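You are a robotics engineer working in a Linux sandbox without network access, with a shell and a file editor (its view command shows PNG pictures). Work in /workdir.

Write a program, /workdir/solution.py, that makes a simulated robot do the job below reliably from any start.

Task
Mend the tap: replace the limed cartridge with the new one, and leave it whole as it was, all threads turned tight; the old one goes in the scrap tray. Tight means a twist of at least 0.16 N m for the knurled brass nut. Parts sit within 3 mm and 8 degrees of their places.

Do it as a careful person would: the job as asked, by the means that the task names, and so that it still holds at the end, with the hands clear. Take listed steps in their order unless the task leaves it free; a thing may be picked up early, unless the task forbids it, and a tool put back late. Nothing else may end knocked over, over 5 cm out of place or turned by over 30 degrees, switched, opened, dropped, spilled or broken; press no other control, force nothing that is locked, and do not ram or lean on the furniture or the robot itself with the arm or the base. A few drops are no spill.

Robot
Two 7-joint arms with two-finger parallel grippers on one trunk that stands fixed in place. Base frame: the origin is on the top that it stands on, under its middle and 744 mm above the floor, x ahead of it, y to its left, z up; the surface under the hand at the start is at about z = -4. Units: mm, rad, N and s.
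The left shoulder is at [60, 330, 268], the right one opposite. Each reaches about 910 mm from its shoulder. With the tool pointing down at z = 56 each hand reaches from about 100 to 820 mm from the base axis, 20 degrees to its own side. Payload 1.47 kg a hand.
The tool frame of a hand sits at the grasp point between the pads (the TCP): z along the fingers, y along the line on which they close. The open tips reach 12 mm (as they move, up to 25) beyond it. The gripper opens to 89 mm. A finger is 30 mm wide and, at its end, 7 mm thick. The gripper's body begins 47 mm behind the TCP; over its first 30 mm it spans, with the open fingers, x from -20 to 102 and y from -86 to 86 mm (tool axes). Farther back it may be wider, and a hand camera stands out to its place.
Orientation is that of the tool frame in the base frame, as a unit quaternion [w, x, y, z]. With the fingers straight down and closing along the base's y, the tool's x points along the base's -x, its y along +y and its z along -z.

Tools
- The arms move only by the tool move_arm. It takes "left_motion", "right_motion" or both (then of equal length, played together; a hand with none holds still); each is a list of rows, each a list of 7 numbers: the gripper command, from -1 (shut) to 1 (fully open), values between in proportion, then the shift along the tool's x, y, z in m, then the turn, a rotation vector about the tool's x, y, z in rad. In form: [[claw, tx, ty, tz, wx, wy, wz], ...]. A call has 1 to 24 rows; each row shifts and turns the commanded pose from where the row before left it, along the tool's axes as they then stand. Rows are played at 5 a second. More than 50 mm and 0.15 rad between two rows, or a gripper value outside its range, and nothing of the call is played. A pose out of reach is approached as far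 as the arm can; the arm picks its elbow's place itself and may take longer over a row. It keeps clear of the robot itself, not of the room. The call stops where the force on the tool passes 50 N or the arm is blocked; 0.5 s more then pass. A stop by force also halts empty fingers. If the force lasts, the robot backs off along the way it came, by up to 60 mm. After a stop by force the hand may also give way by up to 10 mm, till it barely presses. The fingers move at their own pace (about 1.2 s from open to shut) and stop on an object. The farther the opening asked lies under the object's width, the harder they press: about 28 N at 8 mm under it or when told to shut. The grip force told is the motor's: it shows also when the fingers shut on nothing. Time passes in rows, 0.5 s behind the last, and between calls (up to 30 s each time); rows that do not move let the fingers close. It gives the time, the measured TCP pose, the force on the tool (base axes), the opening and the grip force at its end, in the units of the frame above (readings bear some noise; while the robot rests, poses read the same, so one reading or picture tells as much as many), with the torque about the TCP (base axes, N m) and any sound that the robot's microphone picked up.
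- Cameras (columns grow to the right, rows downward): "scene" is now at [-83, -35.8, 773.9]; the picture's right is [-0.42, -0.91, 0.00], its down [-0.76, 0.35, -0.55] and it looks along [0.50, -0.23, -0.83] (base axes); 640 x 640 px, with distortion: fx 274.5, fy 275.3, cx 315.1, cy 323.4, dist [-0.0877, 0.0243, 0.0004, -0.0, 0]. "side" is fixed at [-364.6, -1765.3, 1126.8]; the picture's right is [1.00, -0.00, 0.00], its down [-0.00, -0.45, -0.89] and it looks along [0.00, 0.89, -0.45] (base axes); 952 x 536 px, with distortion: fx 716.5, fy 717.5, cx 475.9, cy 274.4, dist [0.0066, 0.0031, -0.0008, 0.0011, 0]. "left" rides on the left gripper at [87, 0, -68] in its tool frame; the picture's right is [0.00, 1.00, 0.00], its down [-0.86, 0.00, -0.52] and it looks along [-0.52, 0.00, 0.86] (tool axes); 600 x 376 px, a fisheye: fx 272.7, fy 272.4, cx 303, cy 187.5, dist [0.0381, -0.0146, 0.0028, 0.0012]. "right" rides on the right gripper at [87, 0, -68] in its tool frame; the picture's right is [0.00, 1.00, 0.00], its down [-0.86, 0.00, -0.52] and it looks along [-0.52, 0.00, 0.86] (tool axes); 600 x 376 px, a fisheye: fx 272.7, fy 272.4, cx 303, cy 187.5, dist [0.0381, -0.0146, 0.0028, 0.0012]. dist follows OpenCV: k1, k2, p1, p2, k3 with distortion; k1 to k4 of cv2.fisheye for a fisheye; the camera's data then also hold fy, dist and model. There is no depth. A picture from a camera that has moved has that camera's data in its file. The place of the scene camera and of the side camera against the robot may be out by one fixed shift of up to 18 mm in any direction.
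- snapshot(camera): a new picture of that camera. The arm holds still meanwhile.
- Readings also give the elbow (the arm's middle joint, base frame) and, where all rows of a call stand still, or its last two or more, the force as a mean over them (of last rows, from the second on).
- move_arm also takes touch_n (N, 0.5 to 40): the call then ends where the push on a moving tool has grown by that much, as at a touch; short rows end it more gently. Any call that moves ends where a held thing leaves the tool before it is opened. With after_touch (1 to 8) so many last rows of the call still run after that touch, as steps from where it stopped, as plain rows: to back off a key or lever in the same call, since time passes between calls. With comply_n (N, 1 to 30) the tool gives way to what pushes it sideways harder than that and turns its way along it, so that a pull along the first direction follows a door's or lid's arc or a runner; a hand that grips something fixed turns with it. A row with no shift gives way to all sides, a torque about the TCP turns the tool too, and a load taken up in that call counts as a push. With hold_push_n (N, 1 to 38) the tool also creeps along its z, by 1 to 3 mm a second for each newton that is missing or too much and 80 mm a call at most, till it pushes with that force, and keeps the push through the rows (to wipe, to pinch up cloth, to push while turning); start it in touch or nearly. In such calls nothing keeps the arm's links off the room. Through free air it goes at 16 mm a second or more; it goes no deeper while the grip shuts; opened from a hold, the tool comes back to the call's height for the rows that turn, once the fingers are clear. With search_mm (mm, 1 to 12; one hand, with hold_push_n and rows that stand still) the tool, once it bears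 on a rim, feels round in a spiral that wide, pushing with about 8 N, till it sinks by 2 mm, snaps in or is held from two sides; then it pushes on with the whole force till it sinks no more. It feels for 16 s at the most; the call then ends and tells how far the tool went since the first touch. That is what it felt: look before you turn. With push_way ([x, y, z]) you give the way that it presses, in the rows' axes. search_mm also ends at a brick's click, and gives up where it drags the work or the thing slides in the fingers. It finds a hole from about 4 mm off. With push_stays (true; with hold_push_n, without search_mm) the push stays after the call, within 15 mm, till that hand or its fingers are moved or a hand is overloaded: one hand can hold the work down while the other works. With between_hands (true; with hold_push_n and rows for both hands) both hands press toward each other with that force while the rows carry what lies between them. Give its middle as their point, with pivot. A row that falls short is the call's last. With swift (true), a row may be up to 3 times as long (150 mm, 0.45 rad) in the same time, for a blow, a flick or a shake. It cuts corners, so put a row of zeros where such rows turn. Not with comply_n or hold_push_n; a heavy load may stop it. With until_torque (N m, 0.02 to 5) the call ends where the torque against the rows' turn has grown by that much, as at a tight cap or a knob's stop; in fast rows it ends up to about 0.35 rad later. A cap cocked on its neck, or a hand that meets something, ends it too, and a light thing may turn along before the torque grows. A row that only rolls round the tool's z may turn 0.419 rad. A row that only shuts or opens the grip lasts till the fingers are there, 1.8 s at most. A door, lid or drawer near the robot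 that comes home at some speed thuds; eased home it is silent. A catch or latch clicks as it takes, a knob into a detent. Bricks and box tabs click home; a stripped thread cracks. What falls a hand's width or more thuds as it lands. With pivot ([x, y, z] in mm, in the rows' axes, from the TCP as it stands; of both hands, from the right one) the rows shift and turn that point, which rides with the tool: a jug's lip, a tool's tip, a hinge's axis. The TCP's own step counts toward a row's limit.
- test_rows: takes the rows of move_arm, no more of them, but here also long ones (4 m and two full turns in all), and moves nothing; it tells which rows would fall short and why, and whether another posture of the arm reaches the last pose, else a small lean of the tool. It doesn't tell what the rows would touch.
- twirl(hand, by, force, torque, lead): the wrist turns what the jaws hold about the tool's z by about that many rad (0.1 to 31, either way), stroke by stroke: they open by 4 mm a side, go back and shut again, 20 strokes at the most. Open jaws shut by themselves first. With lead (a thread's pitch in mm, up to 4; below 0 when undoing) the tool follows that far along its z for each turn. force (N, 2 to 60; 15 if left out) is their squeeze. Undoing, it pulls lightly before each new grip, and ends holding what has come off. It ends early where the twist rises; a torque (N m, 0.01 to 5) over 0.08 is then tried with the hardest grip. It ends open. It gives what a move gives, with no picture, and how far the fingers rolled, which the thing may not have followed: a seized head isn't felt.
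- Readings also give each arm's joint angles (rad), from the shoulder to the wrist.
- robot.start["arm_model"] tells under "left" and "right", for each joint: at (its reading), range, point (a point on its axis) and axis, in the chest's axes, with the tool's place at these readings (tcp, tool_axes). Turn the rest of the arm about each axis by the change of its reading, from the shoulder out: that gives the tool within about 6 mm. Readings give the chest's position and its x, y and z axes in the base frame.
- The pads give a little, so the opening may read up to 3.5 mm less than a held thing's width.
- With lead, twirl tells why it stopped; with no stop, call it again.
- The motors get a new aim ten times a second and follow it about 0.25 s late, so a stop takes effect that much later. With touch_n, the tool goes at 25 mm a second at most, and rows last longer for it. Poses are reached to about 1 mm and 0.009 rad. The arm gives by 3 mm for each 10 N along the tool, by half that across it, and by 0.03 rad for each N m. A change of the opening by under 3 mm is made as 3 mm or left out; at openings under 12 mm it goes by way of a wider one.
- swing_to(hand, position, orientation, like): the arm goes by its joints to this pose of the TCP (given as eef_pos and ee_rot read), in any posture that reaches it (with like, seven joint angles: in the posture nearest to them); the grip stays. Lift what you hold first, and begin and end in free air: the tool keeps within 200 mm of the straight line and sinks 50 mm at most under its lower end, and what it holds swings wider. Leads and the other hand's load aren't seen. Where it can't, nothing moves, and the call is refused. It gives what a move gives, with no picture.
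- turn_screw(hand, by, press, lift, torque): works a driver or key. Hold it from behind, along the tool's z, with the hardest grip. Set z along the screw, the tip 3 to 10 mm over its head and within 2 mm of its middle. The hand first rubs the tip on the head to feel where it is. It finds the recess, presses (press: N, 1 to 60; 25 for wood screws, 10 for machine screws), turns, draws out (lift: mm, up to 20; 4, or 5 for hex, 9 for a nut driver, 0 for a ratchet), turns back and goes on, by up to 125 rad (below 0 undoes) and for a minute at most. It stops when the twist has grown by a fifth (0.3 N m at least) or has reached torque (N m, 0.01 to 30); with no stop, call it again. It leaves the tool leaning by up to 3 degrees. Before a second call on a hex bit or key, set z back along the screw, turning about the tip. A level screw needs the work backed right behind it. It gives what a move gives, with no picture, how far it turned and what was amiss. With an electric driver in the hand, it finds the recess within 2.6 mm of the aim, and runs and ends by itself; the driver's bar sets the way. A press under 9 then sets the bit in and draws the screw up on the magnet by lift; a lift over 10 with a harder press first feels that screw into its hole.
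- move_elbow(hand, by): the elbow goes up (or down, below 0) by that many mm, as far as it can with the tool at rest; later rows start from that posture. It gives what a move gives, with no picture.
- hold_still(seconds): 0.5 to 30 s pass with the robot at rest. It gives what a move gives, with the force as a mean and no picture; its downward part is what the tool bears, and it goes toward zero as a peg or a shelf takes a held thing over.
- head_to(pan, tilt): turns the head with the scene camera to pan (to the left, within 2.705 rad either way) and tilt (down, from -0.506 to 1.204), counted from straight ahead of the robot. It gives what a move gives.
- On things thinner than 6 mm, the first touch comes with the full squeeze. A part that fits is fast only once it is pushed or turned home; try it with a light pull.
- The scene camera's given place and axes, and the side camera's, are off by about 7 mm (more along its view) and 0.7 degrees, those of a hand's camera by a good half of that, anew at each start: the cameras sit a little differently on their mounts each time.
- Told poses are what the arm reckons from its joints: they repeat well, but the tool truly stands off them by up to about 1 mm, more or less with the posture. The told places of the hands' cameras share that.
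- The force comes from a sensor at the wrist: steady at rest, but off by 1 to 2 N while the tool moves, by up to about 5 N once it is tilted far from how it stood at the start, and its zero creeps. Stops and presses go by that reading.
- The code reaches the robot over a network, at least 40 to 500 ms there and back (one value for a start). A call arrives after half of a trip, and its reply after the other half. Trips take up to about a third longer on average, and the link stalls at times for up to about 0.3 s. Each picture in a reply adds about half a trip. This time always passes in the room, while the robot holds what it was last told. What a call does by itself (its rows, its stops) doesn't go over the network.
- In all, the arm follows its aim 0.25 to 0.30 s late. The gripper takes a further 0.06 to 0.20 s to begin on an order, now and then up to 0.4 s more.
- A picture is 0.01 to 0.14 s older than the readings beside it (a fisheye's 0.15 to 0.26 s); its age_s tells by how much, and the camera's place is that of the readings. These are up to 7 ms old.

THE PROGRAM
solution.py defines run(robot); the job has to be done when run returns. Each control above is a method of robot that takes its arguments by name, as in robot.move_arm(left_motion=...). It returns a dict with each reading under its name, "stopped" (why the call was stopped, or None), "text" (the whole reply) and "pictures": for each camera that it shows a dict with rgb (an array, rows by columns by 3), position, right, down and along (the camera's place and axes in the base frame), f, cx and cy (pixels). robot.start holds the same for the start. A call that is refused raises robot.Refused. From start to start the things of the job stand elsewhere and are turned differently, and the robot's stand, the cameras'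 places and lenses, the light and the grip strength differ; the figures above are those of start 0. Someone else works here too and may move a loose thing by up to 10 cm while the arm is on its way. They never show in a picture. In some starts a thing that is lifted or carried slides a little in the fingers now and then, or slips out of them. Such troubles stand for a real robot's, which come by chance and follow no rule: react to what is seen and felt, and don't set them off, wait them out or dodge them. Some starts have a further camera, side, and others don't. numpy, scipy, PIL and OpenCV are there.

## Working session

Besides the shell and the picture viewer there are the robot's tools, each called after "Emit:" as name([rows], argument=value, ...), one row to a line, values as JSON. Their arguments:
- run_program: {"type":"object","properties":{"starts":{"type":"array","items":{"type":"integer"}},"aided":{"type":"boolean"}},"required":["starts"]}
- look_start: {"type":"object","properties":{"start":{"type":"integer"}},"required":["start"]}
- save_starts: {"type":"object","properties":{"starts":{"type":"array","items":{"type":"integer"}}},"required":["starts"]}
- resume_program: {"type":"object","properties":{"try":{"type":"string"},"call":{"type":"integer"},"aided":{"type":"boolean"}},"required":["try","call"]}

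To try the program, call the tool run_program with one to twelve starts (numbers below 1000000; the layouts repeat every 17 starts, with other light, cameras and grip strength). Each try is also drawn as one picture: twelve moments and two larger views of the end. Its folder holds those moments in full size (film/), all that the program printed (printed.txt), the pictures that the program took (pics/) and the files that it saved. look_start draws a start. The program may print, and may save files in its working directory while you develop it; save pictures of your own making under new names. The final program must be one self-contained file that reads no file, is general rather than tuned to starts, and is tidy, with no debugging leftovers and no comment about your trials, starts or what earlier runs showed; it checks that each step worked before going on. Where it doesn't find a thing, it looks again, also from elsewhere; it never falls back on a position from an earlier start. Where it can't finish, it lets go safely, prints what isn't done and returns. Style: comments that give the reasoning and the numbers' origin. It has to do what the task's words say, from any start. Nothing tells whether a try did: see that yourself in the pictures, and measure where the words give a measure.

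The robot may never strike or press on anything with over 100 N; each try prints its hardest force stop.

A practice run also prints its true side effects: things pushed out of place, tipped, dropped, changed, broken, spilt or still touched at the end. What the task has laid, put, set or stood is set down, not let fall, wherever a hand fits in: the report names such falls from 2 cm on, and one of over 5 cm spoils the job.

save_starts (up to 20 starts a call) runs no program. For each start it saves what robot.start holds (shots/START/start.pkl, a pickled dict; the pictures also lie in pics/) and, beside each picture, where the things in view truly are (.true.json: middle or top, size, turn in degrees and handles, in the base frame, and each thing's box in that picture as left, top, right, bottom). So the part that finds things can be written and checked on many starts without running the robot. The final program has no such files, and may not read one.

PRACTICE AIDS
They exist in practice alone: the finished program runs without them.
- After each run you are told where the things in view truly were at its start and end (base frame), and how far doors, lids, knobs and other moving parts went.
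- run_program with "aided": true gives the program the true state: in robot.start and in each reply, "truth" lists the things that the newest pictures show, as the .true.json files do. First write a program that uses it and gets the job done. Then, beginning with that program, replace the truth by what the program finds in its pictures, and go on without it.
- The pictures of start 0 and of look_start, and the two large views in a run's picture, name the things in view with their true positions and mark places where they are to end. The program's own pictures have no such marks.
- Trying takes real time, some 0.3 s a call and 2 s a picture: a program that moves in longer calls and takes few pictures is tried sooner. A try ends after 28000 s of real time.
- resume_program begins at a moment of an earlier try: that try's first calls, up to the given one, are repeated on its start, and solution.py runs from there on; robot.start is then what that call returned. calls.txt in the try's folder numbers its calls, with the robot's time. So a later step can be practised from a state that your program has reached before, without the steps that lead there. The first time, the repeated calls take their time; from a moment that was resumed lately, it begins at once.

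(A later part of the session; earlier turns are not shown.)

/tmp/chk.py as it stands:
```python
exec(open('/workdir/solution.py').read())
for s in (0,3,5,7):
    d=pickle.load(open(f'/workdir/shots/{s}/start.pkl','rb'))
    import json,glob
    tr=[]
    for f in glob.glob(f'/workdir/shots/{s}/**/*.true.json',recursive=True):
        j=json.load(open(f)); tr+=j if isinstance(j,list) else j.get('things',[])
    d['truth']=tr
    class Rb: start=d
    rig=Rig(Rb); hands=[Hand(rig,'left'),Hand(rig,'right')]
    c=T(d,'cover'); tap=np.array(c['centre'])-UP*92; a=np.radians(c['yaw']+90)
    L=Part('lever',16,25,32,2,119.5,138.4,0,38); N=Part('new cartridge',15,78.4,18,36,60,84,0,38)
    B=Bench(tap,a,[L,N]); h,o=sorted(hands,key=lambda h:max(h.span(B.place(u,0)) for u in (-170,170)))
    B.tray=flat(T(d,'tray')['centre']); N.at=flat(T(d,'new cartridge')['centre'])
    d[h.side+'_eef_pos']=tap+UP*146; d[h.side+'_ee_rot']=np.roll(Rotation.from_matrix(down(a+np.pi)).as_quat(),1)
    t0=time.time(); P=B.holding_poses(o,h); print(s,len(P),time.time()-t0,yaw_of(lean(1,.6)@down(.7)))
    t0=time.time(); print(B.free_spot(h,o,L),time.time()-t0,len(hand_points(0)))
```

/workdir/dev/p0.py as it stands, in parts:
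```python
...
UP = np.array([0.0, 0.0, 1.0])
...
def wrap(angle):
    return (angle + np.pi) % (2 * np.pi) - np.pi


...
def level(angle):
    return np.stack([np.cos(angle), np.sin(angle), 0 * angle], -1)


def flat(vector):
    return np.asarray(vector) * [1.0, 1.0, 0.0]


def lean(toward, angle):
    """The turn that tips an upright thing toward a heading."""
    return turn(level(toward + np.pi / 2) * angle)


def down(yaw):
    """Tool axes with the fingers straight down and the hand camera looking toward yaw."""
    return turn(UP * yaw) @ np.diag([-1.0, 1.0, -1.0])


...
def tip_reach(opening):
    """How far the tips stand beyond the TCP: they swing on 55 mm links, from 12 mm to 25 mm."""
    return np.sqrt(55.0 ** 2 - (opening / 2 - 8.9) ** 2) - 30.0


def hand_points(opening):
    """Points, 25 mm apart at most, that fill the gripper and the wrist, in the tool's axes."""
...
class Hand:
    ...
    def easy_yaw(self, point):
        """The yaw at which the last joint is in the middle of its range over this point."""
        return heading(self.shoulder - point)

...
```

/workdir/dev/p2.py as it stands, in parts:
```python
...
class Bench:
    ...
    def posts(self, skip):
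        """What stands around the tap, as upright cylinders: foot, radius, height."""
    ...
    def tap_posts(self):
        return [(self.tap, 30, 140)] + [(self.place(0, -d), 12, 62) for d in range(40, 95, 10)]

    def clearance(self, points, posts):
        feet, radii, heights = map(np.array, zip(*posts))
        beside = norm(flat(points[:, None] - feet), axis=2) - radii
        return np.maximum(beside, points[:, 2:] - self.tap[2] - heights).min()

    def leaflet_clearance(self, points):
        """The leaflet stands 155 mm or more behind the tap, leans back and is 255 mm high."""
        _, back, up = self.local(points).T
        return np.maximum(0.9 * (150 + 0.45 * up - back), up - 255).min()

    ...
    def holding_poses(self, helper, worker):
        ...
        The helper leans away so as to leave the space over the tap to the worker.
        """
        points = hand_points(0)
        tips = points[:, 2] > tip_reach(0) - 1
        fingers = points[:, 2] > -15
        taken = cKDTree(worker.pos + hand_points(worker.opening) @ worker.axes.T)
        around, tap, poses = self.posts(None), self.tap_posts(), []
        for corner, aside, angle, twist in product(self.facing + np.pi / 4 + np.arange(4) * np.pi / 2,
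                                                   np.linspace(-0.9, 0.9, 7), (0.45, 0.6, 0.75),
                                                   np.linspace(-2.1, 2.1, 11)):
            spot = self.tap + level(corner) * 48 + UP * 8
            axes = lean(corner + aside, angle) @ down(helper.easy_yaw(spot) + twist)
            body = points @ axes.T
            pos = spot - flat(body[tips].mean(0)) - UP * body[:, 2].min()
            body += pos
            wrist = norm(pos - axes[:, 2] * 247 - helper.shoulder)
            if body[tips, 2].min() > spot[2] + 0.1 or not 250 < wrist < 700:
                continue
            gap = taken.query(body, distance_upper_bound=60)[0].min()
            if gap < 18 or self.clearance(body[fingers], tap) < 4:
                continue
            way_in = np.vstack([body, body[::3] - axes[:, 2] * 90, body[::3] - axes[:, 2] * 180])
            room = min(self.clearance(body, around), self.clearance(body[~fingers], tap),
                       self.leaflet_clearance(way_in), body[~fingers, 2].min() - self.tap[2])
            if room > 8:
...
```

```bash
cd /workdir && cat >> /tmp/chk.py <<'E'
    self=B; helper=o; worker=h
    points = hand_points(0); tips = points[:, 2] > tip_reach(0) - 1; fingers = points[:, 2] > -15
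    taken = cKDTree(worker.pos + hand_points(32) @ worker.axes.T)
    around, tap = self.posts(None), self.tap_posts(); rows=[]
    for corner, aside, angle, twist in product(self.facing + np.pi / 4 + np.arange(4) * np.pi / 2,np.linspace(-0.9, 0.9, 7), (0.45, 0.6, 0.75,0.9),np.linspace(-2.1, 2.1, 11)):
            spot = self.tap + level(corner) * 48 + UP * 8
            axes = lean(corner + aside, angle) @ down(helper.easy_yaw(spot) + twist)
            body = points @ axes.T
            pos = spot - flat(body[tips].mean(0)) - UP * body[tips, 2].min()
            body += pos
            wrist = norm(pos - axes[:, 2] * 247 - helper.shoulder)
            way_in = np.vstack([body, body[::3] - axes[:, 2] * 90, body[::3] - axes[:, 2] * 180])
            rows.append([np.degrees(wrap(corner-self.facing)),np.degrees(wrap(corner+aside-helper.easy_yaw(spot))),angle,twist,wrist,taken.query(body)[0].min(),self.clearance(body[fingers], tap),self.clearance(body[~fingers], tap),self.clearance(body, around),self.leaflet_clearance(way_in),body[~fingers, 2].min() - self.tap[2]])
    rows=np.array(rows); np.set_printoptions(suppress=True,linewidth=200,precision=1)
    sc=np.minimum(rows[:,5]-10,np.minimum(rows[:,6]+6,rows[:,7:].min(1)))-(abs(rows[:,1])>100)*50
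    print('corner rel angle twist wrist gap fing tap around leaf floor'); print(rows[np.argsort(-sc)[:12]], (sc>8).sum())
E
python3 /tmp/chk.py
```

```text
0 9 0.14391374588012695 0.7000000000000001
(array([200.12421637,  46.47350313,   8.        ]), np.float64(-2.9088594661694964)) 0.48446202278137207 496
corner rel angle twist wrist gap fing tap around leaf floor
[[ 45.  -27.2   0.9   0.  290.7  35.9  10.4  21.4  78.3  66.6  20.4]
 [135.    2.6   0.9  -0.4 238.   35.5  10.3  21.6  38.  147.8  20.6]
 [ 45.  -44.4   0.8   0.4 349.6  31.8  12.7  15.6 105.4  37.2  17.3]
 [ 45.  -44.4   0.9   0.  344.   32.4  11.2  23.6  93.4  27.2  14.5]
 [ 45.  -44.4   0.8   0.  349.3  24.1   9.7  14.8  99.4  52.8  21.7]
 [ 45.  -44.4   0.9  -0.4 343.8  26.2   7.8  15.2  93.7  20.2  23.1]
 [ 45.  -44.4   0.8  -2.1 349.8  29.    8.2  13.6  90.2  45.6  16.6]
 [135.    2.6   0.8  -0.4 258.3  26.5   9.   13.5  37.8 149.4  27. ]
 [135.    2.6   0.8  -1.3 258.9  31.9   9.1  13.5  37.  156.2  16.7]
 [ 45.  -27.2   0.8   0.8 305.   32.2   9.   13.5  85.3  31.5  16.7]
 [135.    2.6   0.8   2.1 258.7  27.9  10.7  13.4  37.4 107.5  18.1]
 [ 45.  -44.4   0.8   0.8 350.   34.2  10.3  14.9  99.   13.1  16.4]] 59
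3 3 0.11197614669799805 0.7000000000000001
(array([567.1, 254.5,   8. ]), np.float64(2.208366470492821)) 0.5016252994537354 496
corner rel angle twist wrist gap fing tap around leaf floor
[[-135.   -70.1    0.8   -0.4  558.8   27.     7.2   17.7   17.6  164.1   21.3]
 [-135.   -52.9    0.8   -0.4  504.7   27.1    7.1   15.7   16.   163.    26.3]
 [ -45.    -8.2    0.8    1.3  387.8   26.9    5.4   10.7   11.9   64.8   16.4]
 [-135.   -35.7    0.8    0.   457.2   22.8   10.3   11.     8.7  151.3   24.2]
 [ -45.    -8.2    0.8    1.7  387.7   30.6    8.9   13.4    8.5   65.2   16.6]
 [ -45.    -8.2    0.8    0.8  387.4   21.7    4.6   18.3    7.1   67.6   19.1]
 [-135.   -70.1    0.8    0.   559.    33.8    8.    14.9    6.1  161.2   17.1]
 [-135.   -87.2    0.6    0.   605.2   25.9    6.7    6.1   20.4  161.4   24.2]
 [ -45.   -25.4    0.8    0.8  410.4   16.1    3.3   10.5   10.5   90.4   16.8]
 [ -45.   -25.4    0.8   -0.8  409.9   19.6   11.     6.     9.6   84.7   28.4]
 [ -45.   -25.4    0.9   -1.3  392.5   30.7    9.6   13.9    6.    67.5   13.8]
 [-135.   -70.1    0.6    0.   559.4   20.2    7.4    5.9   13.4  160.5   24.8]] 5
5 1 0.12961578369140625 0.7000000000000001
(array([ 443.6, -186. ,   10. ]), np.float64(-0.622605123580696)) 0.49846649169921875 496
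corner rel angle twist wrist gap fing tap around leaf floor
[[ 45.  -30.9   0.8   0.8 216.1  35.5  12.8  16.4  66.8  24.6  16.5]
 [ 45.  -30.9   0.8  -2.1 216.4  33.9  10.6  15.4  59.   45.3  16.4]
 [135.   18.7   0.9  -0.4 177.8  35.   11.6  18.7  15.1 151.1  15. ]
 [ 45.  -30.9   0.9   0.  209.5  30.2   9.   27.6  40.1  27.3  19. ]
 [ 45.  -30.9   0.8   0.4 215.4  25.4  11.9  13.6  65.   48.1  19.3]
 [ 45.  -13.7   0.8   0.8 178.6  28.2  11.6  13.4  18.4  44.8  18.1]
 [ 45.  -13.7   0.8  -2.1 178.9  30.2   9.3  13.3  14.1  65.9  16.8]
 [ 45.  -30.9   0.8  -1.7 215.7  23.8   6.8  15.   52.8  48.2  17.6]
 [135.   18.7   0.8   2.1 190.3  31.5   8.4  12.5  24.2 108.5  16.5]
 [ 45.  -30.9   0.9   0.4 210.   40.   13.2  22.5  46.4  22.5  11.8]
 [ 45.  -30.9   0.8   1.7 215.4  31.    5.7  19.6  55.3  11.4  14.5]
 [135.   18.7   0.9   1.3 178.2  27.9   6.1  26.8  11.4 123.6  12.1]] 29
7 23 0.11647963523864746 0.7000000000000001
(array([350.7,  43.5,   7. ]), np.float64(4.3270854769337515)) 0.49379515647888184 496
corner rel angle twist wrist gap fing tap around leaf floor
[[135.  -22.3   0.9  -0.8 362.7  34.4  10.1  21.8  70.3 147.6  20.9]
 [ 45.  -49.1   0.9  -0.4 477.2  32.8   9.9  22.1  78.   67.6  21.2]
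 [135.   -5.1   0.8   1.7 362.3  33.9   9.5  15.2  67.6 129.4  16.5]
 [ 45.  -66.3   0.9  -0.4 538.8  31.9  10.8  24.1  93.4  28.4  15.2]
 [ 45.  -66.3   0.8   0.  537.8  31.7  12.7  15.   87.6  40.   17.5]
 [135.   -5.1   0.9  -0.8 339.6  39.   10.9  23.9  76.3 161.2  14.9]
 [135.   -5.1   0.8  -1.3 362.1  31.7   8.8  15.2  81.7 159.   17.4]
 [135.   -5.1   0.8  -0.8 361.8  24.5   9.4  15.2  85.6 161.1  22.1]
 [ 45.  -66.3   0.8   0.4 538.1  34.2  10.7  15.5  99.   14.3  16.4]
 [135.   12.1   0.8  -0.8 367.1  28.    8.9  14.2  81.9 162.3  18.4]
 [135.   12.1   0.9  -0.4 345.7  42.8   8.   19.   93.  165.3  17.1]
 [135.   12.1   0.8   2.1 367.2  34.2   7.8  15.1  67.8 158.9  16.9]] 88
```

```bash
cd /workdir && sed -i 's/np.linspace(-0.9, 0.9, 7), (0.45, 0.6, 0.75),/np.linspace(-1.0, 1.0, 9), (0.55, 0.67, 0.79, 0.9),/; s/np.linspace(-2.1, 2.1, 11)):/np.linspace(-2.2, 2.2, 15)):/; s/not 250 < wrist < 700/not 190 < wrist < 700/' dev/p2.py && cat dev/p0.py dev/p2.py dev/dbg.py dev/t1.py > solution.py
```

```text
(no output)
```

Emit:
run_program(starts=[0,1,3,4,5,6,7,8,9,11,14,15], aided=true)

```text
start 0: the program ran to its end; ended at 122 s after 96 calls; force stops 0; side effects: none; picture: runs/013_start0/film.png
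truly, at the start (base frame, mm): new cartridge middle [382.0, -273.0, 47.0], turned 80.0 degrees; chrome tap cover middle [266.0, -102.0, 100.0], turned -76.0 degrees; black tap lever middle [237.0, -110.0, 140.0], turned -76.0 degrees; scrap tray top [258.0, -275.0, 12.0], turned -76.0 degrees; tap leaflet middle [528.0, -71.0, 129.0], turned -78.0 degrees; basin tap body middle [241.0, -108.0, 50.0], turned -76.0 degrees; tap work board middle [275.0, -100.0, 9.0], turned -76.0 degrees; red t-shirt middle [378.0, -714.0, 28.0], its own corners (two of the hem, then the upper outer ends) [[302.0, -738.0, -3.0], [370.0, -712.0, -3.0], [449.0, -797.0, -3.0], [305.0, -653.0, -3.0]], the middle of its top edge [464.0, -715.0, 1.0], 21% lying open; scrap tray middle [258.0, -275.0, 21.0], turned -76.0 degrees
truly, at the end (base frame, mm): new cartridge middle [382.0, -273.0, 47.0], turned 80.0 degrees; chrome tap cover middle [266.0, -102.0, 100.0], turned -76.0 degrees; black tap lever middle [218.0, 74.0, 17.0], turned -81.0 degrees; limed cartridge middle [265.0, -103.0, 107.0], turned -76.0 degrees; scrap tray top [258.0, -274.0, 12.0], turned -76.0 degrees; basin tap body middle [242.0, -108.0, 50.0], turned -76.0 degrees; tap work board middle [275.0, -100.0, 9.0], turned -76.0 degrees; scrap tray middle [258.0, -274.0, 21.0], turned -76.0 degrees; tap leaflet middle [528.0, -71.0, 129.0], turned -78.0 degrees

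start 1: the program ran to its end; ended at 126 s after 90 calls; force stops 0; side effects: tp cover is still touched; picture: runs/013_start1/film.png
truly, at the start (base frame, mm): new cartridge middle [391.0, -274.0, 48.0], turned -57.0 degrees; chrome tap cover middle [249.0, -154.0, 101.0], turned -80.0 degrees; black tap lever middle [220.0, -159.0, 141.0], turned -80.0 degrees; scrap tray top [283.0, -296.0, 12.0], turned -89.0 degrees; basin tap body middle [225.0, -158.0, 50.0], turned -80.0 degrees; tap leaflet middle [542.0, -179.0, 129.0], turned -74.0 degrees; tap work board middle [259.0, -152.0, 9.0], turned -80.0 degrees; scrap tray middle [283.0, -296.0, 21.0], turned -89.0 degrees
truly, at the end (base frame, mm): new cartridge middle [391.0, -274.0, 48.0], turned -57.0 degrees; chrome tap cover middle [250.0, -154.0, 101.0], turned -81.0 degrees; black tap lever middle [216.0, 23.0, 17.0], turned -83.0 degrees; limed cartridge middle [249.0, -154.0, 108.0], turned -80.0 degrees; scrap tray top [283.0, -296.0, 12.0], turned -89.0 degrees; basin tap body middle [225.0, -158.0, 50.0], turned -80.0 degrees; tap work board middle [259.0, -152.0, 9.0], turned -80.0 degrees; scrap tray middle [283.0, -296.0, 21.0], turned -89.0 degrees; tap leaflet middle [542.0, -179.0, 129.0], turned -74.0 degrees

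start 3: the program ran to its end; ended at 136 s after 98 calls; force stops 0; side effects: tp cover is still touched; picture: runs/013_start3/film.png
truly, at the start (base frame, mm): new cartridge middle [410.0, 58.0, 47.0], turned 126.0 degrees; chrome tap cover middle [403.0, 175.0, 100.0], turned -145.0 degrees; black tap lever middle [386.0, 199.0, 140.0], turned -145.0 degrees; scrap tray top [239.0, 122.0, 12.0], turned -145.0 degrees; basin tap body middle [389.0, 196.0, 50.0], turned -145.0 degrees; tap leaflet middle [603.0, -20.0, 128.0], turned -142.0 degrees; tap work board middle [409.0, 167.0, 9.0], turned -145.0 degrees; scrap tray middle [239.0, 122.0, 20.0], turned -145.0 degrees
truly, at the end (base frame, mm): new cartridge middle [410.0, 58.0, 47.0], turned 126.0 degrees; chrome tap cover middle [403.0, 175.0, 100.0], turned -145.0 degrees; black tap lever middle [548.0, 279.0, 17.0], turned -143.0 degrees; limed cartridge middle [403.0, 175.0, 107.0], turned -145.0 degrees; scrap tray top [240.0, 122.0, 12.0], turned -145.0 degrees; basin tap body middle [389.0, 196.0, 50.0], turned -145.0 degrees; tap work board middle [409.0, 167.0, 9.0], turned -145.0 degrees; scrap tray middle [240.0, 122.0, 20.0], turned -145.0 degrees; tap leaflet middle [603.0, -20.0, 128.0], turned -142.0 degrees

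start 4: the program ran to its end; ended at 163 s after 107 calls; force stops 0; side effects: none; picture: runs/013_start4/film.png
truly, at the start (base frame, mm): new cartridge middle [384.0, 1.0, 47.0], turned -158.0 degrees; chrome tap cover middle [296.0, -18.0, 100.0], turned -80.0 degrees; black tap lever middle [267.0, -23.0, 140.0], turned -80.0 degrees; scrap tray top [288.0, -159.0, 12.0], turned 2.0 degrees; scrap tray middle [288.0, -159.0, 21.0], turned 2.0 degrees; tap leaflet middle [574.0, 65.0, 129.0], turned -82.0 degrees; basin tap body middle [271.0, -22.0, 50.0], turned -80.0 degrees; tap work board middle [306.0, -16.0, 9.0], turned -80.0 degrees
truly, at the end (base frame, mm): new cartridge middle [384.0, 1.0, 47.0], turned -158.0 degrees; chrome tap cover middle [296.0, -18.0, 100.0], turned -80.0 degrees; black tap lever middle [264.0, 159.0, 21.0], turned -82.0 degrees; limed cartridge middle [296.0, -19.0, 108.0], turned -80.0 degrees; scrap tray top [288.0, -159.0, 12.0], turned 2.0 degrees; basin tap body middle [272.0, -22.0, 50.0], turned -80.0 degrees; tap work board middle [306.0, -16.0, 9.0], turned -80.0 degrees; scrap tray middle [288.0, -159.0, 21.0], turned 2.0 degrees; tap leaflet middle [574.0, 65.0, 129.0], turned -82.0 degrees

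start 5: the program ran to its end; ended at 153 s after 98 calls; force stops 0; side effects: tp cover is still touched; picture: runs/013_start5/film.png
truly, at the start (base frame, mm): new cartridge middle [402.0, -18.0, 49.0], turned -74.0 degrees; chrome tap cover middle [249.0, -1.0, 102.0], turned -58.0 degrees; black tap lever middle [224.0, -16.0, 142.0], turned -58.0 degrees; scrap tray top [294.0, -167.0, 14.0], turned -58.0 degrees; tap leaflet middle [515.0, 124.0, 130.0], turned -61.0 degrees; scrap tray middle [294.0, -167.0, 22.0], turned -58.0 degrees; basin tap body middle [228.0, -14.0, 52.0], turned -58.0 degrees; tap work board middle [258.0, 5.0, 11.0], turned -58.0 degrees
truly, at the end (base frame, mm): new cartridge middle [402.0, -18.0, 49.0], turned -74.0 degrees; chrome tap cover middle [249.0, -1.0, 102.0], turned -58.0 degrees; black tap lever middle [428.0, -161.0, 22.0], turned -149.0 degrees; limed cartridge middle [249.0, -1.0, 109.0], turned -58.0 degrees; scrap tray top [294.0, -167.0, 14.0], turned -58.0 degrees; basin tap body middle [228.0, -14.0, 52.0], turned -58.0 degrees; tap work board middle [258.0, 5.0, 11.0], turned -58.0 degrees; scrap tray middle [294.0, -167.0, 22.0], turned -58.0 degrees; tap leaflet middle [515.0, 124.0, 130.0], turned -61.0 degrees

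start 6: the program ran to its end; ended at 27 s after 12 calls; force stops 0; side effects: tp lever is still touched; picture: runs/013_start6/film.png
truly, at the start (base frame, mm): new cartridge middle [418.0, 70.0, 43.0], turned -25.0 degrees; chrome tap cover middle [367.0, 163.0, 96.0], turned -149.0 degrees; black tap lever middle [352.0, 188.0, 136.0], turned -149.0 degrees; scrap tray top [198.0, 79.0, 8.0], turned -177.0 degrees; tap leaflet middle [538.0, -74.0, 125.0], turned -144.0 degrees; basin tap body middle [354.0, 184.0, 46.0], turned -149.0 degrees; tap work board middle [372.0, 154.0, 5.0], turned -149.0 degrees; scrap tray middle [198.0, 79.0, 16.0], turned -177.0 degrees
truly, at the end (base frame, mm): new cartridge middle [418.0, 70.0, 43.0], turned -25.0 degrees; chrome tap cover middle [367.0, 163.0, 96.0], turned -149.0 degrees; black tap lever middle [352.0, 188.0, 136.0], turned -149.0 degrees; limed cartridge middle [367.0, 163.0, 103.0], turned -149.0 degrees; scrap tray top [198.0, 79.0, 8.0], turned -177.0 degrees; basin tap body middle [354.0, 184.0, 46.0], turned -149.0 degrees; scrap tray middle [198.0, 79.0, 16.0], turned -177.0 degrees; tap work board middle [372.0, 154.0, 5.0], turned -149.0 degrees; tap leaflet middle [538.0, -74.0, 125.0], turned -144.0 degrees

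start 7: the program ran to its end; ended at 146 s after 112 calls; force stops 0; side effects: none; picture: runs/013_start7/film.png
truly, at the start (base frame, mm): new cartridge middle [627.0, 165.0, 46.0], turned 12.0 degrees; chrome tap cover middle [532.0, 24.0, 99.0], turned 3.0 degrees; black tap lever middle [534.0, -5.0, 139.0], turned 3.0 degrees; scrap tray top [699.0, -18.0, 11.0], turned 3.0 degrees; basin tap body middle [533.0, -1.0, 49.0], turned 3.0 degrees; tap leaflet middle [594.0, 323.0, 128.0], turned 5.0 degrees; tap work board middle [532.0, 34.0, 8.0], turned 3.0 degrees; scrap tray middle [699.0, -18.0, 19.0], turned 3.0 degrees
truly, at the end (base frame, mm): new cartridge middle [627.0, 165.0, 46.0], turned 12.0 degrees; chrome tap cover middle [532.0, 24.0, 99.0], turned 3.0 degrees; black tap lever middle [351.0, 30.0, 16.0], turned 2.0 degrees; limed cartridge middle [532.0, 25.0, 106.0], turned 3.0 degrees; scrap tray top [700.0, -18.0, 11.0], turned 3.0 degrees; basin tap body middle [534.0, 0.0, 49.0], turned 3.0 degrees; tap work board middle [532.0, 34.0, 8.0], turned 3.0 degrees; scrap tray middle [700.0, -18.0, 19.0], turned 3.0 degrees; tap leaflet middle [594.0, 323.0, 128.0], turned 5.0 degrees

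start 8: the program ran to its end; ended at 145 s after 98 calls; force stops 0; side effects: none; picture: runs/013_start8/film.png
truly, at the start (base frame, mm): new cartridge middle [390.0, -303.0, 47.0], turned -137.0 degrees; chrome tap cover middle [268.0, -191.0, 100.0], turned -91.0 degrees; black tap lever middle [239.0, -191.0, 140.0], turned -91.0 degrees; scrap tray top [216.0, -355.0, 12.0], turned -91.0 degrees; scrap tray middle [216.0, -355.0, 20.0], turned -91.0 degrees; basin tap body middle [244.0, -191.0, 50.0], turned -91.0 degrees; tap leaflet middle [572.0, -84.0, 128.0], turned -92.0 degrees; tap work board middle [278.0, -191.0, 9.0], turned -91.0 degrees
truly, at the end (base frame, mm): new cartridge middle [390.0, -303.0, 47.0], turned -137.0 degrees; chrome tap cover middle [269.0, -191.0, 100.0], turned -91.0 degrees; black tap lever middle [270.0, -11.0, 17.0], turned -93.0 degrees; limed cartridge middle [269.0, -191.0, 107.0], turned -91.0 degrees; scrap tray top [216.0, -355.0, 12.0], turned -91.0 degrees; basin tap body middle [244.0, -191.0, 50.0], turned -91.0 degrees; tap work board middle [279.0, -191.0, 9.0], turned -91.0 degrees; scrap tray middle [216.0, -355.0, 20.0], turned -91.0 degrees; tap leaflet middle [572.0, -84.0, 128.0], turned -92.0 degrees

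start 9: the program ran to its end; ended at 138 s after 103 calls; force stops 0; side effects: none; picture: runs/013_start9/film.png
truly, at the start (base frame, mm): new cartridge middle [425.0, 31.0, 43.0], turned -111.0 degrees; chrome tap cover middle [425.0, 193.0, 96.0], turned -147.0 degrees; black tap lever middle [409.0, 217.0, 136.0], turned -147.0 degrees; scrap tray top [288.0, 171.0, 8.0], turned 114.0 degrees; tap leaflet middle [534.0, -89.0, 124.0], turned -149.0 degrees; basin tap body middle [411.0, 213.0, 46.0], turned -147.0 degrees; tap work board middle [430.0, 184.0, 5.0], turned -147.0 degrees; scrap tray middle [288.0, 171.0, 16.0], turned 114.0 degrees
truly, at the end (base frame, mm): new cartridge middle [425.0, 31.0, 43.0], turned -111.0 degrees; chrome tap cover middle [425.0, 193.0, 96.0], turned -147.0 degrees; black tap lever middle [571.0, 292.0, 13.0], turned -142.0 degrees; limed cartridge middle [424.0, 193.0, 103.0], turned -147.0 degrees; scrap tray top [289.0, 171.0, 8.0], turned 114.0 degrees; basin tap body middle [411.0, 214.0, 46.0], turned -147.0 degrees; tap work board middle [431.0, 184.0, 5.0], turned -147.0 degrees; scrap tray middle [289.0, 171.0, 16.0], turned 114.0 degrees; tap leaflet middle [534.0, -89.0, 124.0], turned -149.0 degrees

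start 11: the program ran to its end; ended at 126 s after 102 calls; force stops 0; side effects: tp cover is still touched; picture: runs/013_start11/film.png
truly, at the start (base frame, mm): new cartridge middle [404.0, -210.0, 46.0], turned -160.0 degrees; chrome tap cover middle [288.0, -34.0, 99.0], turned -82.0 degrees; black tap lever middle [259.0, -38.0, 140.0], turned -82.0 degrees; scrap tray top [260.0, -205.0, 11.0], turned -82.0 degrees; tap leaflet middle [565.0, 73.0, 128.0], turned -87.0 degrees; basin tap body middle [264.0, -38.0, 49.0], turned -82.0 degrees; tap work board middle [298.0, -33.0, 8.0], turned -82.0 degrees; scrap tray middle [260.0, -205.0, 20.0], turned -82.0 degrees
truly, at the end (base frame, mm): new cartridge middle [404.0, -210.0, 46.0], turned -160.0 degrees; chrome tap cover middle [289.0, -34.0, 99.0], turned -82.0 degrees; black tap lever middle [260.0, 146.0, 16.0], turned -85.0 degrees; limed cartridge middle [289.0, -34.0, 107.0], turned -82.0 degrees; scrap tray top [261.0, -205.0, 11.0], turned -82.0 degrees; basin tap body middle [264.0, -37.0, 49.0], turned -82.0 degrees; tap work board middle [298.0, -33.0, 8.0], turned -82.0 degrees; scrap tray middle [261.0, -205.0, 20.0], turned -82.0 degrees; tap leaflet middle [565.0, 73.0, 128.0], turned -87.0 degrees

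start 14: the program ran to its end; ended at 100 s after 64 calls; force stops 0; side effects: tp cover is still touched; picture: runs/013_start14/film.png
truly, at the start (base frame, mm): new cartridge middle [368.0, 18.0, 46.0], turned 176.0 degrees; chrome tap cover middle [377.0, 167.0, 99.0], turned -137.0 degrees; black tap lever middle [357.0, 189.0, 139.0], turned -137.0 degrees; scrap tray top [251.0, 66.0, 11.0], turned -10.0 degrees; tap leaflet middle [553.0, -47.0, 127.0], turned -140.0 degrees; basin tap body middle [361.0, 186.0, 49.0], turned -137.0 degrees; tap work board middle [384.0, 160.0, 8.0], turned -137.0 degrees; scrap tray middle [251.0, 66.0, 19.0], turned -10.0 degrees
truly, at the end (base frame, mm): new cartridge middle [368.0, 18.0, 46.0], turned 176.0 degrees; chrome tap cover middle [377.0, 168.0, 99.0], turned -137.0 degrees; black tap lever middle [505.0, 289.0, 16.0], turned -132.0 degrees; limed cartridge middle [377.0, 167.0, 106.0], turned -137.0 degrees; scrap tray top [251.0, 66.0, 11.0], turned -10.0 degrees; basin tap body middle [361.0, 186.0, 49.0], turned -137.0 degrees; tap work board middle [384.0, 160.0, 8.0], turned -137.0 degrees; scrap tray middle [251.0, 66.0, 19.0], turned -10.0 degrees; tap leaflet middle [553.0, -47.0, 127.0], turned -140.0 degrees

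start 15: the program ran to its end; ended at 162 s after 106 calls; force stops 0; side effects: none; picture: runs/013_start15/film.png
truly, at the start (base frame, mm): new cartridge middle [509.0, 227.0, 48.0], turned -102.0 degrees; chrome tap cover middle [415.0, 200.0, 101.0], turned -140.0 degrees; black tap lever middle [396.0, 223.0, 141.0], turned -140.0 degrees; scrap tray top [256.0, 133.0, 13.0], turned -140.0 degrees; tap leaflet middle [533.0, -46.0, 130.0], turned -143.0 degrees; basin tap body middle [399.0, 219.0, 51.0], turned -140.0 degrees; scrap tray middle [256.0, 133.0, 21.0], turned -140.0 degrees; tap work board middle [422.0, 192.0, 10.0], turned -140.0 degrees
truly, at the end (base frame, mm): new cartridge middle [510.0, 227.0, 48.0], turned -102.0 degrees; chrome tap cover middle [416.0, 200.0, 101.0], turned -140.0 degrees; black tap lever middle [568.0, 301.0, 18.0], turned -106.0 degrees; limed cartridge middle [415.0, 200.0, 108.0], turned -140.0 degrees; scrap tray top [256.0, 133.0, 13.0], turned -140.0 degrees; basin tap body middle [400.0, 219.0, 51.0], turned -140.0 degrees; tap work board middle [422.0, 192.0, 10.0], turned -140.0 degrees; scrap tray middle [256.0, 133.0, 21.0], turned -140.0 degrees; tap leaflet middle [533.0, -46.0, 130.0], turned -143.0 degrees
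```

```bash
cd /workdir; for s in 0 1 3 4 5 6 7 8 9 11 14 15; do echo "== $s"; grep -E "^(poses|TROUBLE|PULL)" runs/013_start$s/printed.txt | sed 's/ t [0-9].*//' | cut -c1-150 | tr '\n' ';'; echo; grep -c cand runs/013_start$s/printed.txt;  grep EVENT runs/013_start$s/printed.txt | sed 's/.*t \([0-9.]*\) .*\[/\1 /' | tr '\n' ' '; echo; done; cut -c1-330 runs/013_start0/printed.txt | grep -v '^$'
```

```text
== 0
poses 141 0.4;PULL lever [7.3, 9.9, 9.8, 12.1, 1.0];PULL lever [7.0, 7.0, 10.4, -0.5];poses 73 0.3;PULL cover [0.4];TROUBLE the right arm was stopped: stopped in row 1 (right hand): the held thing left the tool; the commanded pose is now the measured one;
2
30.5 'heard: pop'] 54.5 'heard: snap'] 66.6 'heard: pop'] 98.3 'heard: pop'] 112.7 'heard: snap'] 
== 1
poses 100 0.4;PULL lever [7.1, 9.4, 9.3, 11.7, 0.5];PULL lever [5.4, 8.2, 10.8, 12.2, 0.2];poses 47 0.2;PULL cover [0.3];TROUBLE the right arm was stopped: stopped in row 1 (right hand): the held thing left the tool; the commanded pose is now the measured one;
2
32.6 'heard: pop'] 56.8 'heard: snap'] 72.4 'heard: pop'] 106.0 'heard: pop'] 121.9 'heard: snap'] 
== 3
poses 13 0.3;PULL lever [6.6, 9.2, 8.9, 0.6];PULL lever [6.5, 8.1, 7.9, 0.6];poses 4 0.2;PULL cover [7.0, 9.3, 9.4, 12.0, -0.3];TROUBLE the left arm was stopped: stopped in row 1 (left hand): the held thing left the tool; the commanded pose is now the measured one;
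2
33.6 'heard: pop'] 56.3 'heard: snap'] 74.2 'heard: pop'] 108.6 'heard: pop'] 128.7 'heard: snap'] 
== 4
poses 173 0.4;PULL lever [6.7, 9.1, 9.0, 11.2, 1.0];PULL lever [6.1, 7.8, 7.8, 0.1];poses 70 0.3;PULL cover [7.1, 9.5, 9.4, 11.8, 0.3];TROUBLE the right arm was stopped: stopped in row 1 (right hand): the held thing left the tool; the commanded pose is now the measured one;
6
38.6 'heard: pop'] 63.8 'heard: snap'] 86.3 'heard: pop'] 126.6 'heard: pop'] 147.6 'heard: snap'] 
== 5
poses 42 0.3;PULL lever [6.4, 8.8, 8.6, 10.9, 12.7, 12.3, 14.2, 0.4];PULL lever [6.7, 8.9, 11.4, -0.2];poses 17 0.2;PULL cover [7.3, 9.9, 9.7, 0.1];TROUBLE the right arm was stopped: stopped in row 1 (right hand): the held thing left the tool; the commanded pose is now the measured one;
2
40.8 'heard: pop'] 71.4 'heard: snap'] 87.4 'heard: pop'] 126.0 'heard: pop'] 147.5 'heard: snap'] 
== 6
poses 65 0.3;TROUBLE the right arm was stopped: stopped in row 4 (right hand): the arm was blocked (arm near the robot's body); the commanded pose is now the measu;
1

== 7
poses 179 0.3;PULL lever [5.3, 7.0, 7.2, 8.6, 0.9];PULL lever [5.1, 5.0, 6.5, 8.0, 7.9, 0.3];poses 96 0.2;PULL cover [5.8, 7.8, 7.7, 9.5, 1.4];TROUBLE the left arm was stopped: stopped in row 1 (left hand): the held thing left the tool; the commanded pose is now the measured one;
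2
31.8 'heard: pop'] 56.9 'heard: snap'] 77.2 'heard: pop'] 112.9 'heard: pop'] 132.9 'heard: snap'] 
== 8
poses 121 0.3;PULL lever [6.9, 9.2, 9.3, 0.3];PULL lever [6.8, 11.0, 11.2, 13.7, 0.2];poses 52 0.2;PULL cover [8.0, 0.3];TROUBLE the right arm was stopped: stopped in row 1 (right hand): the held thing left the tool; the commanded pose is now the measured one;
2
35.8 'heard: pop'] 63.5 'heard: snap'] 79.5 'heard: pop'] 114.7 'heard: pop'] 134.7 'heard: snap'] 
== 9
poses 12 0.3;PULL lever [6.8, 9.0, 9.1, 0.8];PULL lever [3.5, 5.6, 7.4, 7.5, 0.5];poses 9 0.2;PULL cover [6.6, 8.9, 9.1, 11.2, 0.5];TROUBLE the left arm was stopped: stopped in row 1 (left hand): the held thing left the tool; the commanded pose is now the measured one;
2
34.6 'heard: pop'] 59.3 'heard: snap'] 75.7 'heard: pop'] 109.8 'heard: pop'] 127.6 'heard: snap'] 
== 11
poses 193 0.4;PULL lever [6.7, 9.1, 9.1, 0.7];PULL lever [7.2, 11.1, 11.7, 0.8];poses 80 0.3;PULL cover [7.4, 9.6, 9.7, 0.3];TROUBLE the right arm was stopped: stopped in row 1 (right hand): the held thing left the tool; the commanded pose is now the measured one;
5
34.4 'heard: pop'] 55.9 'heard: snap'] 70.7 'heard: pop'] 105.0 'heard: pop'] 120.9 'heard: snap'] 
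== 14
poses 21 0.3;PULL lever [6.1, 8.6, 7.9, -0.1];PULL lever [6.7, 8.6, 8.5, 0.6];poses 0 0.2;TROUBLE no hold;
1
35.2 'heard: pop'] 64.3 'heard: snap'] 79.0 'heard: pop'] 
== 15
poses 61 0.3;PULL lever [6.7, 8.8, 8.8, 11.4, 0.9];PULL lever [6.4, 6.3, 8.1, 0.5];poses 41 0.2;PULL cover [6.7, 9.1, 9.1, 11.6, -0.0];TROUBLE the left arm was stopped: stopped in row 1 (left hand): the held thing left the tool; the commanded pose is now the measured one;
3
39.0 'heard: pop'] 67.8 'heard: snap'] 88.3 'heard: pop'] 128.7 'heard: pop'] 152.4 'heard: snap'] 
poses 141 0.4
 cand 0 at [49. 43. 34.] z [0.61 0.36 0.7 ] tw 0.3 wrist 356.0 every row is in reach
HOLD touch [ 0.7 -0.1 -1.2][ 0.4  0.3  0.4  2.5  1.6  0.6 -1.4][163.9 263.1 538.7] t 25.4 l [296.4, -44.4, 40.9] yaw 138 F [0.3, -0.1, 0.4] M [0.05, 0.01, 0.04] w 0.0  | body [241.0, -108.0, 50.0] y-76.0 t0 in [-6.0, 69.5, 48.2] []
HOLD press t 26.2 l [296.5, -44.4, 40.8] yaw 138 F [-2.2, 2.9, 10.6] M [0.06, 0.2, 0.01] w 0.0  | body [241.0, -108.0, 50.0] y-76.0 t0 in [-6.0, 69.5, 48.4] []
 main t 26.2 r [266.0, -102.4, 153.6] yaw -166 F [0.0, -0.1, 0.2] M [-0.04, 0.0, 0.0] w 32.0  []
  EVENT t 30.5 r [265.3, -102.9, 159.8] yaw -166 F [-0.3, -0.1, -1.0] M [0.0, -0.05, 0.0] w 32.0  ['heard: pop']
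PULL lever [7.3, 9.9, 9.8, 12.1, 1.0] t 30.5 r [265.3, -102.9, 159.8] yaw -166 F [-0.3, -0.1, -1.0] M [0.0, -0.05, 0.0] w 32.0  | lever [236.0, -110.0, 146.0] y-76.0 t0 in [-30.2, -0.1, 13.8] | body [241.0, -109.0, 50.0] y-76.0 t0 in [-25.1, 0.5, 109.8] ['heard: pop']
back t 37.9 r [266.0, -102.6, 154.8] yaw -166 F [-0.1, -0.3, 1.1] M [-0.02, -0.01, 0.0] w 32.0  | lever [237.0, -110.0, 142.0] y-76.0 t0 in [-29.9, 0.2, 12.8] []
top 1.5 t 43.8 r [265.6, -101.7, 178.3] yaw -166 F [0.2, 0.1, 0.7] M [-0.01, 0.0, 0.0] w 0.0  | lever [237.0, -110.0, 141.0] y-76.0 t0 in [-29.8, 1.3, 37.3] []
  EVENT t 54.5 r [265.2, -102.0, 176.9] yaw -166 F [-2.5, -3.3, 30.1] M [-0.21, 0.25, 0.01] w 0.0  ['heard: snap']
PRESS lever [(3, 1.5), (7, 1.4), (10, 1.4), (11, 1.4), (13, 1.3), (17, 1.3), (19, 1.3), (20, 1.2), (22, 1.2), (26, 1.1), (28, 1.0), (30, 1.0), (30, 0.1), (34, 0.1), (35, 0.1), (37, 0.1)] t 57.0 r [265.2, -102.0, 176.9] yaw -166 F [-3.2, -3.3, 36.9] M [-0.25, 0.36, 0.0] w 0.0  | lever [237.0, -109.0, 140.0] y-76.0 t0 in [-29.4, 0
after t 57.8 r [261.0, -106.4, 186.8] yaw -166 F [0.0, -0.1, 0.0] M [-0.01, -0.06, 0.0] w 0.0  | lever [237.0, -110.0, 140.0] y-76.0 t0 in [-24.2, -2.1, 46.8] []
  EVENT t 66.6 r [266.6, -101.8, 159.5] yaw -166 F [1.9, 1.5, 0.5] M [0.05, -0.07, 0.0] w 32.0  ['heard: pop']
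PULL lever [7.0, 7.0, 10.4, -0.5] t 66.6 r [266.6, -101.8, 159.5] yaw -166 F [1.9, 1.5, 0.5] M [0.05, -0.07, 0.0] w 32.0  | lever [237.0, -109.0, 145.0] y-76.0 t0 in [-30.5, -0.1, 14.4] | body [242.0, -108.0, 50.0] y-76.0 t0 in [-25.9, 0.7, 109.4] ['heard: pop']
poses 73 0.3
 cand 0 at [49. 43. 32.] z [0.61 0.36 0.7 ] tw -2.2 wrist 357.0 every row is in reach
HOLD touch [-0.2  0.1 -1.5][ 2.6 -0.9 -2.   2.6 -0.1 -0.  -2.7][288. 412. 441.] t 96.5 l [295.5, -44.2, 38.5] yaw -5 F [0.0, 0.0, 0.3] M [0.06, -0.02, 0.05] w 0.0  | body [242.0, -108.0, 50.0] y-76.0 t0 in [44.4, -54.5, 46.1] []
HOLD press t 97.3 l [295.3, -44.2, 38.4] yaw -6 F [-1.7, 2.9, 10.3] M [-0.05, -0.08, 0.08] w 0.0  | body [242.0, -108.0, 50.0] y-76.0 t0 in [44.1, -54.6, 46.0] []
 main t 97.3 r [266.0, -102.5, 114.3] yaw 115 F [0.3, 0.3, -0.1] M [-0.01, -0.02, 0.02] w 54.4  []
  EVENT t 98.3 r [265.9, -102.5, 117.3] yaw 115 F [-0.2, 0.5, -0.4] M [-0.05, -0.07, 0.01] w 54.4  ['heard: pop']
PULL cover [0.4] t 98.3 r [265.9, -102.5, 117.3] yaw 115 F [-0.2, 0.5, -0.4] M [-0.05, -0.07, 0.01] w 54.4  | cover [266.0, -102.0, 103.0] y-76.0 t0 in [-0.3, -0.4, 14.3] | body [242.0, -108.0, 50.0] y-76.0 t0 in [-4.8, 23.6, 67.5] ['heard: pop']
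back t 102.0 r [265.9, -102.4, 115.5] yaw 115 F [0.1, -0.2, 0.5] M [-0.01, -0.01, 0.01] w 54.4  | cover [266.0, -102.0, 101.0] y-76.0 t0 in [-0.2, -0.3, 14.5] []
top 2.0 t 107.7 r [266.1, -101.9, 148.8] yaw 115 F [-0.3, 0.2, 1.2] M [-0.03, -0.08, 0.01] w 28.4  | cover [266.0, -102.0, 101.0] y-76.0 t0 in [0.3, -0.0, 47.8] []
  EVENT t 112.7 r [266.1, -101.8, 147.2] yaw 115 F [-1.3, -2.2, 13.9] M [-0.18, 0.02, 0.01] w 28.8  ['heard: snap']
PRESS cover [(3, 2.0), (5, 1.9), (9, 1.6), (12, 1.5), (14, 1.4), (14, 0.4), (17, -1.0), (20, 0.7), (22, 0.6), (26, 0.6), (28, 0.6), (30, 0.6), (34, 0.5), (36, 0.5), (38, 0.5)] t 120.7 r [266.4, -101.3, 147.3] yaw 115 F [-4.4, -2.5, 37.5] M [-0.39, 0.24, -0.06] w 25.9  | cover [266.0, -102.0, 100.0] y-76.0 t0 in [0.7, 0.9, 47.3] 
TROUBLE the right arm was stopped: stopped in row 1 (right hand): the held thing left the tool; the commanded pose is now the measured one
```

```bash
cd /workdir && for s in 1 3 4 5 7 8 9 11 14 15; do echo "== $s $(grep -E "EVENT.*snap" runs/013_start$s/printed.txt | sed 's/.* F \(\[[^]]*\]\).*/\1/' | tr '\n' ' ') $(grep -E "^PRESS" runs/013_start$s/printed.txt | sed 's/\] t [0-9].*//; s/.*(\(.*\))/(\1)/' | tr '\n' ' ') $(grep -E "^top" runs/013_start$s/printed.txt | cut -c1-9 | tr '\n' ' ')"; grep "HOLD touch" runs/013_start$s/printed.txt | cut -c11-100; done; grep cand runs/013_start{4,6,11,15}/printed.txt | cut -c10-330
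```

```text
== 1 [-2.1, -5.0, 26.2] [-2.1, -2.7, 14.1]  (39, 0.0)  top 1.2 t top 1.3 t 
 [ 0.7 -0.5 -1.4][ 0.8  0.3  0.1  2.4  2.1  0.6 -2.1][144.9 227.  534.3] t 27.1 l [279.3, 
 [ 0.7  0.2 -1.8][ 2.8 -0.9 -2.   2.5 -0.1 -0.  -2.7][304.1 363.1 434.9] t 104.0 l [283.3,
== 3 [-5.1, 2.4, 18.7] [-4.6, 0.8, 20.3]  (39, 0.2)  top 1.5 t top 1.7 t 
 [ 0.5  1.3 -1.1][ 0.9  0.7  0.   2.5  0.1 -0.9 -1.7][ 189.  -149.9  467.1] t 28.3 r [383.
 [ 1.5  0.4 -1. ][ 1.   0.7 -0.   2.5  0.1 -0.9 -1.6][ 178.1 -144.9  469.1] t 102.4 r [384
== 4 [-3.3, -4.3, 17.6] [-0.9, -1.5, 15.1]  (36, 0.4) (38, 0.5)  top 1.8 t top 1.9 t 
 [ 1.2 -0.9 -0.4][ 0.9  0.2 -0.4  2.6  1.7  0.9 -2.2][137.9 264.  548. ] t 31.0 l [326.8, 
 [ 0.9 -0.5 -1. ][ 0.5  0.2  0.   2.6  1.7  0.8 -1.3][153.9 279.8 546. ] t 118.9 l [326.5,
== 5 [-2.4, -4.2, 29.5] [-3.0, -4.8, 19.4]  (37, -0.3)  top 0.9 t top 1.1 t 
 [-0.3 -1.1 -1.6][ 1.8 -1.3 -2.   2.9 -2.   0.4  0.6][176.9 600.2 311. ] t 30.7 l [259.1, 
 [ 0.6  0.  -1.9][ 1.7 -1.5 -2.2  2.9 -2.   0.4 -0.9][137.8 617.1 261.1] t 119.5 l [260.0,
== 7 [-3.2, 2.0, 19.9] [-1.8, 1.0, 15.6]  (35, 0.0) (34, -0.2)  top 1.4 t top 1.7 t 
 [ 0.4  0.2 -0.7][-1.3 -0.9  2.1  2.1 -0.6  0.3  1.3][ 29.9 -79.  424.9] t 25.9 r [478.2, 
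 [ 0.9  1.3 -1.2][-1.3 -0.9  2.2  2.5  0.2 -0.4  1.7][ 27.  -73.1 414.9] t 107.0 r [481.8,
== 8 [-2.6, -3.2, 27.2] [-0.5, -2.4, 16.0]  (39, -0.3) (38, -0.2)  top 1.0 t top 1.3 t 
 [ 0.8 -0.9 -0.5][ 0.9  0.4  0.   2.2  1.7  0.7 -2.1][169.  198.9 512. ] t 29.2 l [309.0, 
 [-1.7  0.4 -2.2][ 3.1 -1.2 -1.9  2.6  0.4 -0.8 -2.1][341.9 303.  357.9] t 111.2 l [232.6,
== 9 [-4.0, 0.9, 23.5] [-2.7, 1.7, 17.6]  (36, 0.6) (38, 0.8)  top 1.9 t top 2.1 t 
 [-0.  -0.1 -1.3][-1.  -1.   2.1  2.   2.8  0.2 -1.1][-32.9 -79.  398. ] t 29.7 r [399.4, 
 [ 0.5 -0.1 -1.7][-1.1 -1.   2.1  2.   2.8  0.2 -0.9][-28.  -79.2 401.1] t 104.2 r [399.9,
== 11 [-3.4, -2.9, 21.3] [-2.5, -2.5, 15.9]  (38, 0.2)  top 1.5 t top 2.1 t 
 [ 0.2 -0.2 -0.7][ 0.7  0.2 -0.1  2.6  1.7  0.8 -2.2][146.8 270.2 545.8] t 30.1 l [319.8, 
 [ 1.1  0.1 -1.2][ 0.3  0.2  0.2  2.6  1.7  0.8 -1.3][162.9 281.9 543.1] t 100.7 l [320.7,
== 14 [-3.2, 3.2, 26.6]  (38, -0.6)  top 0.9 t 
 [ 0.5 -0.1 -1.4][-0.9 -0.9  2.1  2.2 -0.4  0.1  1.1][ -54.1 -114.8  439.1] t 29.7 r [312.
== 15 [-4.2, 1.2, 22.9] [-3.4, 0.8, 21.3]  (38, 0.2) (38, 0.3)  top 1.5 t top 1.7 t 
 [ 0.4  0.2 -0.7][ 0.9  0.5  0.   2.1  3.   0.3 -2.4][ 168. -184.  504.] t 31.7 r [400.7, 
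 [ 0.4 -0.  -0.6][ 1.1  0.5 -0.1  2.   2.8  0.2 -1.8][ 150.9 -163.9  498.1] t 121.1 r [401
start4/printed.txt: cand 0 at [52. 39. 36.] z [0.75 0.22 0.62] tw -0.3 wrist 311.0 every row is in reach
start4/printed.txt: cand 0 at [ 53. -35.  35.] z [ 0.78 -0.03  0.62] tw -1.3 wrist 203.0 left hand would fall short: row 4, 5, 6 (row 4: the arm would meet the robot's body; short by 28.0 mm and 0.175 rad; another posture of the arm reaches the last pose)
start4/printed.txt: cand 1 at [ 49. -43.  34.] z [ 0.61 -0.36  0.7 ] tw -0.9 wrist 195.0 left hand would fall short: row 4, 5 (row 4: joint 2, 4 at its end (1 is at the shoulder); short by 69.0 mm and 0.314 rad; another posture of the arm reaches the last pose)
start4/printed.txt: cand 2 at [ 53. -35.  36.] z [ 0.78 -0.03  0.62] tw -1.0 wrist 202.0 left hand would fall short: row 3, 4, 5 (row 3: the arm would meet the robot's body; short by 6.0 mm and 0.035 rad; another posture of the arm reaches the last pose)
start4/printed.txt: cand 3 at [ 50. -39.  32.] z [ 0.68 -0.2   0.7 ] tw 1.3 wrist 193.0 left hand would fall short: row 3, 4 (row 3: the arm would meet the robot's body; short by 68.0 mm and 0.209 rad; another posture of the arm reaches the last pose)
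start4/printed.txt: cand 4 at [52. 39. 30.] z [0.75 0.22 0.62] tw 0.6 wrist 313.0 every row is in reach
start6/printed.txt: cand 0 at [-50. -39.  37.] z [-0.68 -0.2   0.7 ] tw -0.3 wrist 465.0 every row is in reach
start11/printed.txt: cand 0 at [52. 39. 36.] z [0.75 0.22 0.62] tw -0.3 wrist 318.0 every row is in reach
start11/printed.txt: cand 0 at [ 49. -43.  34.] z [ 0.61 -0.36  0.7 ] tw -0.9 wrist 204.0 left hand would fall short: row 4, 5 (row 4: joint 2, 4 at its end (1 is at the shoulder); short by 68.0 mm and 0.297 rad; another posture of the arm reaches the last pose)
start11/printed.txt: cand 1 at [ 53. -35.  35.] z [ 0.78 -0.03  0.62] tw -1.3 wrist 211.0 left hand would fall short: row 4, 5, 6 (row 4: the arm would meet the robot's body; short by 31.0 mm and 0.192 rad; another posture of the arm reaches the last pose)
start11/printed.txt: cand 2 at [ 50. -39.  32.] z [ 0.68 -0.2   0.7 ] tw 1.3 wrist 202.0 left hand would fall short: row 3, 4 (row 3: the arm would meet the robot's body; short by 70.0 mm and 0.209 rad; another posture of the arm reaches the last pose)
start11/printed.txt: cand 3 at [52. 39. 30.] z [0.75 0.22 0.62] tw 0.6 wrist 320.0 every row is in reach
start15/printed.txt: cand 0 at [-52.  39.  36.] z [-0.75  0.22  0.62] tw -0.6 wrist 390.0 every row is in reach
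start15/printed.txt: cand 0 at [-49.  43.  35.] z [-0.61  0.36  0.7 ] tw 1.3 wrist 418.0 right hand would fall short: row 7 (row 7: joint 7 at its end (1 is at the shoulder); short by 7.0 mm and 0.052 rad; another posture of the arm reaches the last pose)
start15/printed.txt: cand 1 at [-50.  39.  35.] z [-0.68  0.2   0.7 ] tw -0.9 wrist 407.0 every row is in reach
```

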